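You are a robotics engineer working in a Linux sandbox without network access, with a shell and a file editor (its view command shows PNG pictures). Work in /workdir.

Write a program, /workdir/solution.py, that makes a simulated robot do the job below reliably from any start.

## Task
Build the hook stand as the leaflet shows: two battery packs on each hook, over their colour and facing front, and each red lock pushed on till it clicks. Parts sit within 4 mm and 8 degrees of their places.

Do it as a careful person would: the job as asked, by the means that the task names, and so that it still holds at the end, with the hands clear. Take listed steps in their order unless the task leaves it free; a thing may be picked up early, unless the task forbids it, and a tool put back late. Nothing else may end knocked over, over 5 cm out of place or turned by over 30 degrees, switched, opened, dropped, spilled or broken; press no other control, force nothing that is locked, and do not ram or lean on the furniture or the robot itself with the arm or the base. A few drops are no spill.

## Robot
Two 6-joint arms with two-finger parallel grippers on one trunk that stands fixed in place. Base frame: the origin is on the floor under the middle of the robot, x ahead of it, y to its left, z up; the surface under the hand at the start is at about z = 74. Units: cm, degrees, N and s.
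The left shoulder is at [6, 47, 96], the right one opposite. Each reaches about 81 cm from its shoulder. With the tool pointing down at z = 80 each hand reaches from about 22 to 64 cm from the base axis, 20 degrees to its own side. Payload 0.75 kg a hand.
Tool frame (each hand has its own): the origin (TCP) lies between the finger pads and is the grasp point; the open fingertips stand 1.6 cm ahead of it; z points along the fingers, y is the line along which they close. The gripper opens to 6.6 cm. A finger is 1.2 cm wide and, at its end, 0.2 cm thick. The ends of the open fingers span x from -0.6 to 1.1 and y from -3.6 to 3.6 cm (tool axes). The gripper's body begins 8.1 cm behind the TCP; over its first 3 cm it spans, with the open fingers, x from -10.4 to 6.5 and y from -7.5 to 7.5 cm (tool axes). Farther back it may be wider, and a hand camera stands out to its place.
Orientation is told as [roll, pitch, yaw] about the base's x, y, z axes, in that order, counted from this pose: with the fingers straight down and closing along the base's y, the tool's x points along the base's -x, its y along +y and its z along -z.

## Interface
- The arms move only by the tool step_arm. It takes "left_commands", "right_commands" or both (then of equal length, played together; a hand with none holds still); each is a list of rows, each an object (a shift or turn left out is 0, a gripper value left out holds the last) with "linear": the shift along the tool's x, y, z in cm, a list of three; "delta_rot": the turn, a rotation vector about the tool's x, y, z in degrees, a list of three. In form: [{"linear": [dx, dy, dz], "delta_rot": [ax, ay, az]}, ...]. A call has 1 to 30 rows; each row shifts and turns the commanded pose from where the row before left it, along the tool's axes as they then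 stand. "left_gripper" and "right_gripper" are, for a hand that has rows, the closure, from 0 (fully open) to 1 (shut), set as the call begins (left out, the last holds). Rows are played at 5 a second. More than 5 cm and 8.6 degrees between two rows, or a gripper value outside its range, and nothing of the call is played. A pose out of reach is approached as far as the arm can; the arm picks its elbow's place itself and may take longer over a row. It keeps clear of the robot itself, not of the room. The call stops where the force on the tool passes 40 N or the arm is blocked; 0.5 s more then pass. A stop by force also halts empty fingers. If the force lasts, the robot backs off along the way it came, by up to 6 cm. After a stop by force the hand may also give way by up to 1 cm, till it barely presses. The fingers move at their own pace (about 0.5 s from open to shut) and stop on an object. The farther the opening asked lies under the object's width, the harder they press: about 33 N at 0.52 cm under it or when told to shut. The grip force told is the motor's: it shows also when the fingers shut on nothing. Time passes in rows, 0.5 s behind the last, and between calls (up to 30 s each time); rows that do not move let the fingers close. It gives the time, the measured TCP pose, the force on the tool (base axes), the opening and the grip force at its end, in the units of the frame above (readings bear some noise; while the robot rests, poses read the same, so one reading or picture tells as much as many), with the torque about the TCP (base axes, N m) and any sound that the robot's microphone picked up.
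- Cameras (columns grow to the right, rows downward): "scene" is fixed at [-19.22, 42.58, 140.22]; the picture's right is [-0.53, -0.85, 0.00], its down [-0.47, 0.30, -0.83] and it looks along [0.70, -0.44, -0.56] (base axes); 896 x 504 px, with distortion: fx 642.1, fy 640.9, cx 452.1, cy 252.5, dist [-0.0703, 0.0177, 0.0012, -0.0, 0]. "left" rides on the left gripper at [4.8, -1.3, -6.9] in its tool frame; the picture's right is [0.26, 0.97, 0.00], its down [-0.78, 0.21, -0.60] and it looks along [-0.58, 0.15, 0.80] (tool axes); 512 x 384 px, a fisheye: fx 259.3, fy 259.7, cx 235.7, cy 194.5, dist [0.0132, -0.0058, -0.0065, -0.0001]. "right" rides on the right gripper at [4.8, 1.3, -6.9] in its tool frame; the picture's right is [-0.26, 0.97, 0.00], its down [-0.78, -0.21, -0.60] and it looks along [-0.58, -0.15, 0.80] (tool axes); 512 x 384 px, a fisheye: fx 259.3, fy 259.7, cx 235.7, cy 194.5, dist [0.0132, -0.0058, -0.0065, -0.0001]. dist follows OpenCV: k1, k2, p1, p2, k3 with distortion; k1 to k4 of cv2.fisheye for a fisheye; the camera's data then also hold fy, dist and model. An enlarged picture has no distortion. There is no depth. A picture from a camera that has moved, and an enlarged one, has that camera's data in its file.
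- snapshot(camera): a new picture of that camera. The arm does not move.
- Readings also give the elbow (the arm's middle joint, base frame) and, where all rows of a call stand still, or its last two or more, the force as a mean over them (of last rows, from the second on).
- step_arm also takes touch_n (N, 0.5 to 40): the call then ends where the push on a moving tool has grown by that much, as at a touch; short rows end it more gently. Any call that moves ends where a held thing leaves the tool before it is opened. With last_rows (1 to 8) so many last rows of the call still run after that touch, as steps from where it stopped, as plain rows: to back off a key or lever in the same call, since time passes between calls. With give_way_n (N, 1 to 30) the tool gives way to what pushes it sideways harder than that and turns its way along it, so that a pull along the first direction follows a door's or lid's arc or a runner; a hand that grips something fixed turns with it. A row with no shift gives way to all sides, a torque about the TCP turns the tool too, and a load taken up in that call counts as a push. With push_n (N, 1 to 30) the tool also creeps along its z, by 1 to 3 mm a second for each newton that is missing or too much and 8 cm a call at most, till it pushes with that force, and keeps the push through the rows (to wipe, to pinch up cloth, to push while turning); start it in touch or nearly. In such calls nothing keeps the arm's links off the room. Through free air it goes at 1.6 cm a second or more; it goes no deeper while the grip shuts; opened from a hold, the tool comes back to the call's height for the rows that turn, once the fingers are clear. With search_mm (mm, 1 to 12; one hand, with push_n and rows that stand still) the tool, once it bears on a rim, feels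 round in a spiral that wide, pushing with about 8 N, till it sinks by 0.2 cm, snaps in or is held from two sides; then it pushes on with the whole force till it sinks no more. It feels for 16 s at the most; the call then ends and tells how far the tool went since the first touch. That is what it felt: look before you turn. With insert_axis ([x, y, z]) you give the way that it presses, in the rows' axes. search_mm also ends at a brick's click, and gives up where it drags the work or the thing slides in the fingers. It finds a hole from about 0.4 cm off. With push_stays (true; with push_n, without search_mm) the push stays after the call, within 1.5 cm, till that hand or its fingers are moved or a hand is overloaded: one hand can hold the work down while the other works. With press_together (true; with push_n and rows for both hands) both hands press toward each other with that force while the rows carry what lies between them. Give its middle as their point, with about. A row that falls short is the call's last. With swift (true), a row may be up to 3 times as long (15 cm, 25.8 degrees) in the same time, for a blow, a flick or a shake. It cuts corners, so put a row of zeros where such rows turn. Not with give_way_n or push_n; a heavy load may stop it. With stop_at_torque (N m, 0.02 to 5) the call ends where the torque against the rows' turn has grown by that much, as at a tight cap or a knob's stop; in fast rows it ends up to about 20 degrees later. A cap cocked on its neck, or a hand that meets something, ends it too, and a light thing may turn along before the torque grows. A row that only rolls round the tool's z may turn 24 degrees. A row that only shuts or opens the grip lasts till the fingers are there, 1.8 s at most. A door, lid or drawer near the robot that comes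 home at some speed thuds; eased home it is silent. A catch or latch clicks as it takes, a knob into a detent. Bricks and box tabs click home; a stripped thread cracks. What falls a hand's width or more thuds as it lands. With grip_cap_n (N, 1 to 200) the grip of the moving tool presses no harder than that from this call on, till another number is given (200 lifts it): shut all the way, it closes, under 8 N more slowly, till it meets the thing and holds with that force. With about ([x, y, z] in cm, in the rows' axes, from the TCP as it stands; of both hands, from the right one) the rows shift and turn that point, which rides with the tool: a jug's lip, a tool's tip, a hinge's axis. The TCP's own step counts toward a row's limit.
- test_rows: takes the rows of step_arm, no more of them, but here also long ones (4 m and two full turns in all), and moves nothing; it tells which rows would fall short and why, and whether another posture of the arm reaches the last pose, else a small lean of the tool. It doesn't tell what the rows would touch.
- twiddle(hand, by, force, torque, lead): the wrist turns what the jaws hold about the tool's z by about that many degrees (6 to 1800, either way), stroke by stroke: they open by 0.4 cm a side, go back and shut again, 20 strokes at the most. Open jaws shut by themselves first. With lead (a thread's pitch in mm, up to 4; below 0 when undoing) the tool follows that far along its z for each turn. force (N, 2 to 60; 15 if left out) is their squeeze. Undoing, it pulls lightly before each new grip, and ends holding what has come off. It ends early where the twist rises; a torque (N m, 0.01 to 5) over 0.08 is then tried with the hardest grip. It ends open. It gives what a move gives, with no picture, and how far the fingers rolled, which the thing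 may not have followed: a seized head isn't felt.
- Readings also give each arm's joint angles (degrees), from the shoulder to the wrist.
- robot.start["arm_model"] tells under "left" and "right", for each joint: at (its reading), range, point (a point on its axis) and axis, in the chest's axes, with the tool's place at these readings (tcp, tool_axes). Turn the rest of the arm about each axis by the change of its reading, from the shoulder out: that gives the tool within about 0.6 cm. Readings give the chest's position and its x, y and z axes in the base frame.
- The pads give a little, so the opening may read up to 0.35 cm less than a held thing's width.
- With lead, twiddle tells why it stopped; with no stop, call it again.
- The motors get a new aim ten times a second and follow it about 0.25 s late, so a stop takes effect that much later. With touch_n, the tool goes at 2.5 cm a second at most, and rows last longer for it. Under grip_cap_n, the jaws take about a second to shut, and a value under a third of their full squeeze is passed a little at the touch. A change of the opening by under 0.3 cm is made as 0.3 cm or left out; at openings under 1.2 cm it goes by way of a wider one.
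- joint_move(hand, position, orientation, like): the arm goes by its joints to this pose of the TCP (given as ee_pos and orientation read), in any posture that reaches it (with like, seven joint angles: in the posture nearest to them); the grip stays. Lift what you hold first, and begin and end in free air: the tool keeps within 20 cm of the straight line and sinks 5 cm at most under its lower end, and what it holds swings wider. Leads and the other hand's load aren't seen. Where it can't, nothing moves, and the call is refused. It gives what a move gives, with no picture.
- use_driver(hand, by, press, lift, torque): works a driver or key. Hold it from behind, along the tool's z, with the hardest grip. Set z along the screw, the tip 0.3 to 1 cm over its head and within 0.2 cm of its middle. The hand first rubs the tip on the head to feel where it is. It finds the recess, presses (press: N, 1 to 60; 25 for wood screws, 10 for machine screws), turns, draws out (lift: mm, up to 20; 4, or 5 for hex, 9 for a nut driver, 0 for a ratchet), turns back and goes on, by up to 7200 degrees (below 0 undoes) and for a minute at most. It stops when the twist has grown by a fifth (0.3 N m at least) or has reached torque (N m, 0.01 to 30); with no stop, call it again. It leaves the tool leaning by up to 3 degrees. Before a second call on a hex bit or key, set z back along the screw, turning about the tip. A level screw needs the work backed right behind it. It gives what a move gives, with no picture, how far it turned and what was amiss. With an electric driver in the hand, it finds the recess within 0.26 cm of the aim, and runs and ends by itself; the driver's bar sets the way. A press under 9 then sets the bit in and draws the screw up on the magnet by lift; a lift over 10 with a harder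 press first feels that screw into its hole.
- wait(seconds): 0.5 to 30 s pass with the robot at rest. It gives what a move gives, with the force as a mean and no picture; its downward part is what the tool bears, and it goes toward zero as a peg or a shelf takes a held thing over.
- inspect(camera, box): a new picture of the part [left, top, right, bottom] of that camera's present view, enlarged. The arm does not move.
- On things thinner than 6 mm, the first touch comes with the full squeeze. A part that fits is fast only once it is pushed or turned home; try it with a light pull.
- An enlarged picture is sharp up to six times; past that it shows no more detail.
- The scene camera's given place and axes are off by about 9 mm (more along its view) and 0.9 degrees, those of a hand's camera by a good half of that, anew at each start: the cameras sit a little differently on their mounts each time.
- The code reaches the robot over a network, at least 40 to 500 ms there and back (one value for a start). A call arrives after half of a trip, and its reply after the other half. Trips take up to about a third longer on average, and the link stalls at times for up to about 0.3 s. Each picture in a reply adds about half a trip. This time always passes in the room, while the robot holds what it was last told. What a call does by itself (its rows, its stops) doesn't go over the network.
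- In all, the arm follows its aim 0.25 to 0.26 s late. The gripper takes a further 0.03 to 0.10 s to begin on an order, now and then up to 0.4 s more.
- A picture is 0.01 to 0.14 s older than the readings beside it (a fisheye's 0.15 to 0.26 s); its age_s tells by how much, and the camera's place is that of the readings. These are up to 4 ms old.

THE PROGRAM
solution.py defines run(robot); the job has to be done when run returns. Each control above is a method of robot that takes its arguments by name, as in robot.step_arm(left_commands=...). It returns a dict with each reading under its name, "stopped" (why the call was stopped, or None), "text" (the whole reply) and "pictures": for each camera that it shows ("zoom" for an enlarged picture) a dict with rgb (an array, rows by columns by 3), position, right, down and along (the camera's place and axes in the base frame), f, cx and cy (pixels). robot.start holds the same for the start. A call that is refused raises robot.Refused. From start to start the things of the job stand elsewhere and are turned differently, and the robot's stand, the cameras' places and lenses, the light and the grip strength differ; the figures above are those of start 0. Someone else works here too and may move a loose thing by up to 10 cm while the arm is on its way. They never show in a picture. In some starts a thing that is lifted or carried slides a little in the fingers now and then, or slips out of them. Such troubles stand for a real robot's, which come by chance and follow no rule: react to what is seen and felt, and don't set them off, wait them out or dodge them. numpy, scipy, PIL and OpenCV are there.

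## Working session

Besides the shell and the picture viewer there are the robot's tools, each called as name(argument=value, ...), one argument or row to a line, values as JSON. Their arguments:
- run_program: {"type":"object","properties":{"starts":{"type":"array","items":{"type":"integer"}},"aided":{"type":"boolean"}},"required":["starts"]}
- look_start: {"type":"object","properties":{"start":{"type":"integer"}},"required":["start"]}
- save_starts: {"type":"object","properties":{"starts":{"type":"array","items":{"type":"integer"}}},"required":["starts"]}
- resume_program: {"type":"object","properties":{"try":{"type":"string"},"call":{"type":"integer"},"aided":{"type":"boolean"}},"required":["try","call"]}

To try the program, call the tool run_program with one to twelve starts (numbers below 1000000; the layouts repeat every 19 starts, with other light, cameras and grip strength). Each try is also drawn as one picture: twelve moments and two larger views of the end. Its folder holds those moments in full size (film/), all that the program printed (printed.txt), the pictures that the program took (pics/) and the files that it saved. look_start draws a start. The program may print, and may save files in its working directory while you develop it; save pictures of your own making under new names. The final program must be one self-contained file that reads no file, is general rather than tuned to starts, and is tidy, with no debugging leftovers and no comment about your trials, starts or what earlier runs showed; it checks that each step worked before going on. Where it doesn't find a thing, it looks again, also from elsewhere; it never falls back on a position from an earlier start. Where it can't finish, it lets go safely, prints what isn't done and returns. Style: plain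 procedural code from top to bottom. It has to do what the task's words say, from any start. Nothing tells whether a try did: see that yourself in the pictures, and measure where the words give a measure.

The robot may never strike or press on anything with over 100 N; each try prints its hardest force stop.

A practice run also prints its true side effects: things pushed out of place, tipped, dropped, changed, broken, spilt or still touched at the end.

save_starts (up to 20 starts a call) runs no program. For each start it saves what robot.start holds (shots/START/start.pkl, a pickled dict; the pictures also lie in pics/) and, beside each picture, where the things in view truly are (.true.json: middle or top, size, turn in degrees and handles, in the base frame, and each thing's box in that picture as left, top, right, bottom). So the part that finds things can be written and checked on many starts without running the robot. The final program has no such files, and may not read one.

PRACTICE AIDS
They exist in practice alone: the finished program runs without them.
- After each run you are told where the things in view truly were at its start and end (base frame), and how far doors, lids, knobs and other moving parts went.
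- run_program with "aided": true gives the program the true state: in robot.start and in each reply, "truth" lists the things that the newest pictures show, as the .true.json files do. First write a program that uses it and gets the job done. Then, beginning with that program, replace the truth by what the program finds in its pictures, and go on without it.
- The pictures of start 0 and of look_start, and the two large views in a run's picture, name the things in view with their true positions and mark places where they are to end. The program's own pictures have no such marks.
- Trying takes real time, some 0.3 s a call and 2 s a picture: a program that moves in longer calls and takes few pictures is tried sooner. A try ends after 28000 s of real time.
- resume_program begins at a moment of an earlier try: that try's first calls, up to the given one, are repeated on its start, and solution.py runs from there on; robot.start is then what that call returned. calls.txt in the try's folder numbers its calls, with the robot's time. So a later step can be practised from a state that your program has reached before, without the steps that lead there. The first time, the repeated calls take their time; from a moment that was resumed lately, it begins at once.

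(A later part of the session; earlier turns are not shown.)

```bash
cd /workdir/runs; ls | tail -8; for r in 020_start21 020_start24 020_start30 020_start34; do echo "== $r"; grep -E "push|plan lock|blocked|SETBACK|snap" $r/log.txt | tail -42 | cut -c1-190; done; cat ../src/x_e.py | head -60
```

```text
019_start34
019_start36
020_start21
020_start24
020_start30
020_start33
020_start34
020_start36
== 020_start21
plan lock 1 2.5 r pt[-0.1,0,0] z[0.6,0,-0.8] y[0,1,0] width 2.01 [c735 p385 926s cpu117]
plan lock 1 0.9 r pt[-0.1,0,0] z[0.6,0,-0.8] y[0,1,0] width 1.67 [c752 p392 942s cpu118]
   push False 10 [-8.91 -1.09 -0.15] [ 0.05  0.02 -0.01] [-1.3   0.23  0.79]
   push False 13 [-6.46  6.41 -1.36] [ 0.09 -0.07 -0.01] [-0.98 -0.11  0.59]
   push False 16 [-9.2  5.2 -1.1] [ 0.12 -0.08  0.03] [-1.2   0.03  0.9 ]
   push False 19 [-8.83  7.46 -1.15] [ 0.22 -0.08  0.19] [-1.12  0.07  0.56]
   push False 22 [-9.97  8.06 -1.68] [ 0.75 -0.48  0.26] [-1.3  -0.08  0.74]
   [call 780 step_arm] stopped in row 4 (right hand): the arm was blocked; the commanded pose is now the measured one ['stops so far: 1', 'stopped in row 4 (right hand): the arm was blocked;
SETBACK the right arm stopped: stopped in row 4 (right hand): the arm was blocked; the commanded pose is now the measured one [c784 p407 998s cpu123] [2.01, 1.67]
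plan lock 1 0.9 r pt[-0.1,0,0] z[0.6,0.6,-0.6] y[0,0.7,0.7] width 1.67 [c785 p408 999s cpu123]
   push True 10 [-7.55  3.91  0.45] [ 0.03  0.02 -0.08] [-0.68  0.79 15.19]
   push True 13 [-11.53  -0.64  -0.29] [ 0.05 -0.05 -0.09] [-0.55  0.82 14.73]
   push True 16 [-7.11  7.44 -1.24] [ 0.1  -0.08  0.12] [-0.78  0.46 14.14]
   [call 816 step_arm] None ['heard: snap', 'stops so far: 1'] ['heard', 'stops so far', 'truth']
   push True 19 [-14.93  -0.11   0.61] [ 0.21 -0.09  0.18] [-0.52  0.41 14.49]
plan lock 2 1.9 r pt[-0.1,0,0] z[0.6,0,-0.8] y[0,1,0] width 3.47 [c825 p425 1083s cpu128]
plan lock 2 0.1 r pt[-0.1,0,0] z[0.6,0,-0.8] y[0,1,0] width 1.67 [c840 p432 1097s cpu129]
   push True 10 [-9.19 -0.95  0.07] [ 0.08  0.04 -0.02] [-0.23  0.02 16.99]
   push True 13 [-7.22  4.24 -0.68] [ 0.09 -0.1  -0.04] [-0.42  0.02 16.72]
   push True 16 [-6.62  7.12 -0.09] [ 0.12 -0.09  0.04] [ 0.08  0.06 16.52]
   push True 19 [-15.52  -0.15   1.21] [ 0.15 -0.14  0.02] [-0.14  0.   16.54]
   [call 873 step_arm] None ['heard: snap', 'stops so far: 1'] ['heard', 'stops so far', 'truth']
   push True 22 [-17.32  -0.17   0.96] [ 0.24 -0.09  0.06] [-0.17  0.64 16.54]
plan lock 3 1.6 r pt[-0.1,0,0] z[0.2,0,-1] y[0,1,0] width 3.47 [c882 p449 1176s cpu135]
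plan lock 3 0.2 r pt[-0.1,0,0] z[0.2,0,-1] y[0,1,0] width 1.67 [c897 p456 1189s cpu136]
   push True 10 [-11.4   -2.47  -0.64] [ 0.07 -0.07  0.15] [-0.17  0.51 14.22]
   push True 13 [-4.91  5.05  0.21] [ 0.08 -0.09  0.14] [-0.55  0.57 14.46]
   push True 16 [-7.02  4.62  0.21] [ 0.1  -0.14  0.15] [-0.4   0.89 14.41]
   push True 19 [-6.88  6.38  0.37] [ 0.11 -0.16  0.16] [-0.47  1.07 14.25]
   push True 22 [-14.94   1.69   1.36] [ 0.12 -0.23 -0.13] [-0.44  0.72 14.52]
   [call 931 step_arm] None ['heard: snap', 'stops so far: 1'] ['heard', 'stops so far', 'truth']
   push True 25 [-20.39  -0.63  -1.7 ] [ 0.23 -0.27  0.15] [-0.29  0.66 14.66]
plan lock 4 1.7 r pt[-0.1,0,0] z[-0.2,0,-1] y[0,1,0] width 3.47 [c940 p473 1268s cpu141]
plan lock 4 0.5 r pt[-0.1,0,0] z[-0.2,0,-1] y[0,1,0] width 1.67 [c956 p480 1283s cpu142]
   push True 10 [-2.17  2.74  0.1 ] [ 0.04 -0.08 -0.01] [ 1.34 -2.73 15.99]
   push True 13 [-3.18  2.45  0.01] [ 0.06 -0.08 -0.01] [ 1.59 -2.42 15.83]
   push True 16 [-5.84  2.86 -0.77] [ 0.08 -0.11 -0.  ] [ 1.12 -2.18 16.1 ]
   push True 19 [-9.22  2.19 -0.75] [ 0.11 -0.14  0.02] [ 1.15 -1.97 16.18]
   push True 22 [-10.52   2.69  -0.64] [ 0.12 -0.21  0.05] [ 0.9  -1.69 16.14]
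   [call 989 step_arm] None ['heard: snap', 'stops so far: 1'] ['heard', 'stops so far', 'truth']
   push True 25 [-12.31   3.53  -0.03] [ 0.24 -0.25  0.06] [ 1.12 -1.77 16.52]
== 020_start24
SETBACK the right arm cannot go straight there [c238 p120 305s cpu25] [2.13, 0.29]
plan lock 1 5.8 r pt[-0.1,0,0] z[0.7,0,-0.7] y[0,1,0] width 6.55 [c855 p449 1133s cpu117]
plan lock 1 2.1 r pt[-0.1,0,0] z[0.7,0,-0.7] y[0,1,0] width 1.66 [c872 p456 1149s cpu118]
   push False 10 [-8.79 -0.88  0.3 ] [ 0.04 -0.03 -0.08] [-1.3   0.01  0.34]
   push False 13 [-11.73  -1.91  -0.08] [ 0.07 -0.05 -0.05] [-1.84  0.16  0.13]
   push False 16 [-12.44   0.42  -0.38] [ 0.17 -0.14 -0.07] [-1.18  0.4   0.47]
   push False 19 [-12.79   2.27  -1.15] [ 0.3  -0.21  0.  ] [-1.48 -0.03  0.49]
   [call 902 step_arm] stopped in row 4 (right hand): the arm was blocked; the commanded pose is now the measured one ['stops so far: 1', 'stopped in row 4 (right hand): the arm was blocked;
SETBACK the right arm stopped: stopped in row 4 (right hand): the arm was blocked; the commanded pose is now the measured one [c906 p471 1213s cpu123] [1.98, 1.66]
plan lock 1 2.1 r pt[-0.1,0,0] z[0.7,0.7,0] y[0,0,1] width 1.66 [c907 p472 1214s cpu123]
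   push False 10 [-9.09 -0.04  0.29] [ 0.07 -0.04 -0.05] [-2.12 -0.06  0.58]
   push False 13 [-10.08   0.47  -0.22] [ 0.09 -0.06 -0.06] [-2.04  0.05  0.43]
   push False 16 [-12.6   -0.02  -0.18] [ 0.12 -0.08 -0.08] [-1.72  0.13  0.39]
   push False 19 [-14.9   -1.36   0.39] [ 0.27 -0.16  0.06] [-1.9   0.19  0.18]
   [call 934 step_arm] stopped in row 5 (right hand): the arm was blocked; the commanded pose is now the measured one ['stops so far: 2', 'stopped in row 5 (right hand): the arm was blocked;
SETBACK the right arm stopped: stopped in row 5 (right hand): the arm was blocked; the commanded pose is now the measured one [c938 p487 1266s cpu127] [1.98, 1.66]
plan lock 1 12.1 r pt[-0.1,0,0] z[0.7,0.7,0] y[0,0,1] > l pt[0,0,0] z[0,-1,0] y[1,0,0] @[36,17,86] width 1.66 [c939 p488 1267s cpu128]
plan lock 1 1.7 l pt[0,0,0] z[0,-1,0] y[1,0,0] width 1.92 [c960 p497 1305s cpu129]
SETBACK the lock 1 does not go onto the hook 1 [c1015 p536 1399s cpu141] [1.92, 3.46]
== 020_start30
SETBACK the hook 2 is not where it was thought to be [c136 p61 188s cpu22] [6.59, 2.09]
plan lock 1 1.6 r pt[-0.1,0,0] z[0.2,0,-1] y[0,1,0] width 6.55 [c725 p388 1073s cpu151]
plan lock 1 0.2 r pt[-0.1,0,0] z[0.2,0,-1] y[0,1,0] width 1.66 [c741 p395 1092s cpu152]
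   push False 10 [-7.46  1.35  0.65] [ 0.12 -0.11 -0.1 ] [-1.55  0.07  0.55]
   push False 13 [-7.66  2.43 -2.03] [ 0.15 -0.19  0.04] [-0.93  0.44  0.11]
   push False 16 [-7.75  5.32 -0.45] [ 0.2  -0.22  0.2 ] [-1.24  0.15  0.75]
   push False 19 [-11.21   3.47   1.79] [ 0.25 -0.29  0.01] [-0.91  0.13  0.75]
   push False 22 [-12.2    3.51  -0.17] [ 1.17 -0.55  0.24] [-1.14  0.18  0.24]
   push False 25 [-12.46   6.29  -0.42] [ 1.27 -0.56  0.38] [-0.87  0.11  0.26]
SETBACK the lock 1 does not sit right [c775 p412 1151s cpu157] [1.91, 3.46]
   push True 10 [-7.83 -0.3   0.73] [ 0.03 -0.02 -0.02] [ 0.14  0.54 13.87]
   push True 13 [-8.94 -0.64 -0.53] [ 0.04  0.02 -0.02] [ 0.4   0.6  14.61]
   push True 16 [-10.22  -1.98  -0.49] [ 0.06 -0.    0.  ] [ 0.34  0.44 14.36]
   push True 19 [-13.87  -0.78  -0.19] [ 0.11 -0.    0.04] [ 0.15 -0.04 14.43]
   [call 810 step_arm] None ['heard: snap'] ['heard', 'truth']
   push True 22 [-12.33  -4.48   0.62] [ 0.21  0.1  -0.03] [ 0.18  0.68 14.28]
SETBACK the right arm finds no free way [c813 p427 1240s cpu165] [1.66, 0.0]
== 020_start34
plan lock 1 2.6 r pt[-0.1,0,0] z[0.4,0,-0.9] y[0,1,0] width 2.13 [c697 p376 909s cpu130]
plan lock 1 1.2 r pt[-0.1,0,0] z[0.4,0,-0.9] y[0,1,0] width 1.68 [c716 p383 930s cpu131]
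   push False 10 [-11.    -3.61  -0.47] [ 0.07 -0.03 -0.  ] [-0.26  0.07  0.35]
   push False 13 [-7.84  4.77 -1.1 ] [ 0.08 -0.09  0.01] [-0.24 -0.07  0.44]
   push False 16 [-9.52  4.29 -0.35] [ 0.13 -0.1  -0.06] [ 0.07 -0.07  0.59]
   push False 19 [-13.04   1.95  -0.76] [ 0.3  -0.16 -0.01] [-0.33  0.04 -0.01]
   push False 22 [-9.36  8.08 -1.98] [ 2.17 -0.94  0.58] [-0.44 -0.16  0.35]
SETBACK the lock 1 does not sit right [c754 p400 1004s cpu142] [1.9, 3.47]
SETBACK the lock 1 is not where it was thought to be [c761 p403 1018s cpu144] [3.5, 3.47]
SETBACK the lock 1 is not where it was thought to be [c769 p406 1033s cpu145] [3.5, 3.47]
plan lock 2 1.5 r pt[-0.1,0,0] z[0.2,0,-1] y[0,1,0] width 3.47 [c772 p407 1039s cpu146]
plan lock 2 0.5 r pt[-0.1,0,0] z[0.2,0,-1] y[0,1,0] width 1.68 [c787 p414 1062s cpu146]
SETBACK the left arm finds no free way [c812 p429 1117s cpu155] [0.0, 1.68]
plan lock 2 0.5 r pt[-0.1,0,0] z[0.2,0.4,-0.9] y[0,0.9,0.4] width 1.68 [c814 p430 1122s cpu155]
SETBACK the left arm finds no free way [c839 p445 1174s cpu164] [0.0, 1.68]
plan lock 2 0.4 r pt[-0.1,0,0] z[0.2,0.4,-0.9] y[0,0.9,0.4] width 1.68 [c841 p446 1179s cpu164]
SETBACK the left arm finds no free way [c864 p461 1226s cpu173] [0.0, 1.68]


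GIVE = np.array([0.65, 0.16, 0.15, 0.64, 0.28, 0.6])
def press(w, hand, q, force, **o):
    torque = 0.573 * (forward(hand, q)[:3, :3].T @ force) @ screws(hand, q)[3:]
    return play(w, hand, [q], free=False, extra=GIVE * torque, pace=1.0, **o)


def run(robot):
    w, tag = resumed(robot, '/workdir/runs/016_start0/ck_0562.pkl')
    for k in range(4): loosen(w, 'hook %d' % (k + 1), (1, 1.5, 1, .1, .1, .1))
    w['nodes']['orange pack 2']['lost'] = True
    for n in ('purple pack 2', 'green pack 2'): loosen(w, n, (1, 1, 2, .4, .1, .1))
    rest(w, 'left'); rest(w, 'right'); look(w, 'scene', 'crossbar', 'stand')
    log = []
    for name, base, mode in (('lock 1', 'hook 3', 'own'), ('lock 2', 'hook 4', 'builtin')):
        goal = PEG @ pose((PEG_TIP, 0, 0))
        way = pose([(-2.5, 0, 0), (-1.4, 0, 0), (-0.7, 0, 0), (0.25, 0, 0)]) @ goal
        hand = fetch(w, name, where(w, base) @ way)
        travel(w, hand, tool_for(w, name, base, pose((-1, 0, 0)) @ way[0]))
        may_have_slid(w, name)
        points = around(w, base, (-8, 0, -1.5), 4)
        eyes = (hand, 'scene')
        for eye in eyes: look(w, eye, name, base, points=points)
        settle(w, hand, tool_for(w, name, base, way[0]), within=0.3)
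        ends = [(1, 0, 0), (-1, 0, 0)]
        line_up(w, name, base, way[1], ends[:1], [1, 2], eyes, points)
        print('lined', misses(w, name, base, way[1], ends).ravel())
        for k in (2, 3): print(ease(w, hand, tool_for(w, name, base, way[k])), misses(w, name, base, goal, ends).ravel(), DBG['last'][hand + '_mean force'])
        T = where(w, hand); X = where(w, base)[:3, 0]; S0 = where(w, 'stand'); q = joints(w, hand); arm = w['nodes'][hand]
        for d in (4, 8, 11, 14, 17, 20, 23, 26, 29):
            if mode == 'own': r = press(w, hand, q, d * X)
            else:
                try: r = robot.step_arm(right_commands=[{}] * 15, push_n=d, insert_axis=(T[:3, :3].T @ X).tolist(), give_way_n=2)
                except robot.Refused as e:
                    print(e); r = robot.step_arm(right_commands=[{}] * 15, push_n=d, insert_axis=(T[:3, :3].T @ X).tolist(), search_mm=1)
                DBG['calls'] += 1; take_readings(w, r); print([l for l in r['text'].split('\n') if not l.startswith(('clock', 'left', 'right', 'chest'))])
            log.append((mode, d, inverse(hand, arm['aim']), arm['q'].copy(), r))
            may_have_slid(w, name, 0.5); loosen(w, 'stand', (.1, .3, .3, .15, .1, .05)); loosen(w, base, (.3, .5, .5, .03, .03, .03))
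            for eye in ('scene', hand): look(w, eye, name, base, points=points if eye != 'scene' else points_of(w, 'stand'))
            print('%.1f' % d, 'tool', twist(inv(T) @ where(w, hand))[:3], (where(w, hand) - T)[:3, 3], 'F', r.get(hand + '_mean force'), 'miss', misses(w, name, base, goal, ends).ravel(), 'stand', twist(inv(S0) @ where(w, 'stand')))
            if 'click' in r['text'] or norm(where(w, 'stand')[:3, 3] - S0[:3, 3]) > .6 or norm(twist(inv(S0) @ where(w, 'stand'))[:3]) > 3: break
        pickle.dump(log, open('log.pkl', 'wb'))
        if mode == 'own': press(w, hand, joints(w, hand), 0 * X)
        else: reset_aim(w, hand)
        attach(w, name, base); set_grip(w, hand, 3.5); go_straight(w, hand, backed_off(where(w, hand)), step=1.0)
        loosen(w, name, (2, 2, 2, .3, .1, .1)); loosen(w, 'stand', (.1, .3, .3, .15, .1, .05))
        for eye in eyes: look(w, eye, name, base, points=points)
        print('final', misses(w, name, base, goal, ends).ravel(), 'stand', twist(inv(S0) @ where(w, 'stand')))
```

```bash
cd /workdir; cat /tmp/t2.py 2>/dev/null | head -50; cat src/errs.py; grep -i "lock" runs/020_start34/*.txt | grep -v -E "fits|log.txt|calls" | head; ls runs/020_start34
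```

```text
import sys; sys.path.insert(0,'/workdir/src')
from view import *
from view import _plan
LAY={0:(35.8,-5),1:(35.8,10),2:(40.8,0),3:(40.8,-5),4:(35.8,0),5:(40.8,5),7:(35.8,5),8:(40.8,-10),9:(30.8,0),10:(40.8,10),11:(30.8,-5),14:(30.8,-10),15:(30.8,5),18:(45.8,5)}
for L in map(int,sys.argv[2:]):
    w=start_world(Fake); x0,y0=LAY[L]; w['nodes']['kit']['T']=pose((x0+20,y0,74.8)); print('layout',L,LAY[L])
    for name,base,goal in steps_of_job():
        if any(k in name for k in sys.argv[1].split(',')):
            t=time.time(); way=where(w,base)@way_in(w['nodes'][name]['kind']['name'],goal)
            cost,chain=_plan(w,name,way)
            print('  %-14s %.1fs cost %.1f %s'%(name,time.time()-t,cost,desc(chain)))
        w['nodes'][name].update(parent=base,T=goal)
"""errs.py run first last [filter]: estimate (before each picture) against the truth, in the true kit's frame"""
import sys
exec(open('/workdir/src/view.py').read().split("if __name__")[0].replace("sys.path.insert","sys.path.insert"))
XY={0:(35.8,-5),1:(35.8,10),2:(40.8,0),3:(40.8,-5),4:(35.8,0),5:(40.8,5),6:(35.8,0),7:(35.8,5),8:(40.8,-10),9:(30.8,0),10:(40.8,10),11:(30.8,-5),12:(30.8,-5),13:(40.8,-5),14:(30.8,-10),15:(30.8,5),16:(40.8,0),17:(30.8,0),18:(45.8,5)}
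KN={'bar':'notched crossbar','hook':'display hook','pack':'battery pack','lock':'stop lock'}
def state(run,n):
    if not _W: _W.append(start_world(Fake))
    w=_W[0]; pic,st,calls,truth=pickle.load(open('/workdir/runs/%s/st/%03d.pkl'%(run,n),'rb')); restore(w,st); return w,pic,truth
def gauge(w,run):
    x,y=XY[int(run.split('start')[1])%19]; return pose((x+20,y,74.8))@inv(where(w,'kit'))
def compare(w,run,name,truth):
    node=w['nodes'][name]; P=node['shape']['points']; c=(P.min(0)+P.max(0))/2; T=gauge(w,run)@where(w,name); est=carry(T,c[None])[0]
    c=[t for t in truth or [] if t['name']==KN[node['kind']['name']]]
    if not c: return None
    t=min(c,key=lambda t:norm(est-t['centre'])); return est,t,T
if __name__=='__main__':
    run,a,b=sys.argv[1],int(sys.argv[2]),int(sys.argv[3]); names=sys.argv[4].split(',')
    for n in range(a,b+1):
        w,pic,truth=state(run,n); o='p%d %s'%(n,pic['camera'][0])
        for name in names:
            r=compare(w,run,name,truth)
            if r is None: o+=' | -'; continue
            est,t,T=r; p=w['nodes'][name]['parent']
            o+=' | %s err %s'%(p[:5],(est-t['centre']).round(2))
            if w['nodes'][name]['kind']['name']=='hook':
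                d=T[:3,0]; o+=' yaw %.0f/%.0f tilt %.0f/%s'%(np.degrees(np.arctan2(d[1],d[0]))-90,t['yaw'],90+np.degrees(np.arcsin(d[2])),t.get('tilt'))
            if p in SIDE: o+=' intool %s w%.2f'%(carry(inv(gauge(w,run)@where(w,p)),np.array([t['centre']]))[0].round(1),w['nodes'][p]['width'])
        say(o)
runs/020_start34/printed.txt:STUCK lock 2
calls.txt
ck_0027.pkl
ck_0072.pkl
ck_0145.pkl
ck_0191.pkl
ck_0257.pkl
ck_0303.pkl
ck_0353.pkl
ck_0400.pkl
ck_0448.pkl
ck_0498.pkl
ck_0547.pkl
ck_0599.pkl
ck_0647.pkl
ck_0697.pkl
ck_0754.pkl
ck_0761.pkl
ck_0769.pkl
ck_0812.pkl
ck_0839.pkl
ck_0864.pkl
events.pkl
film
film.png
fits.txt
log.txt
pics
plays.pkl
printed.txt
solution.py
st
start.pkl
```

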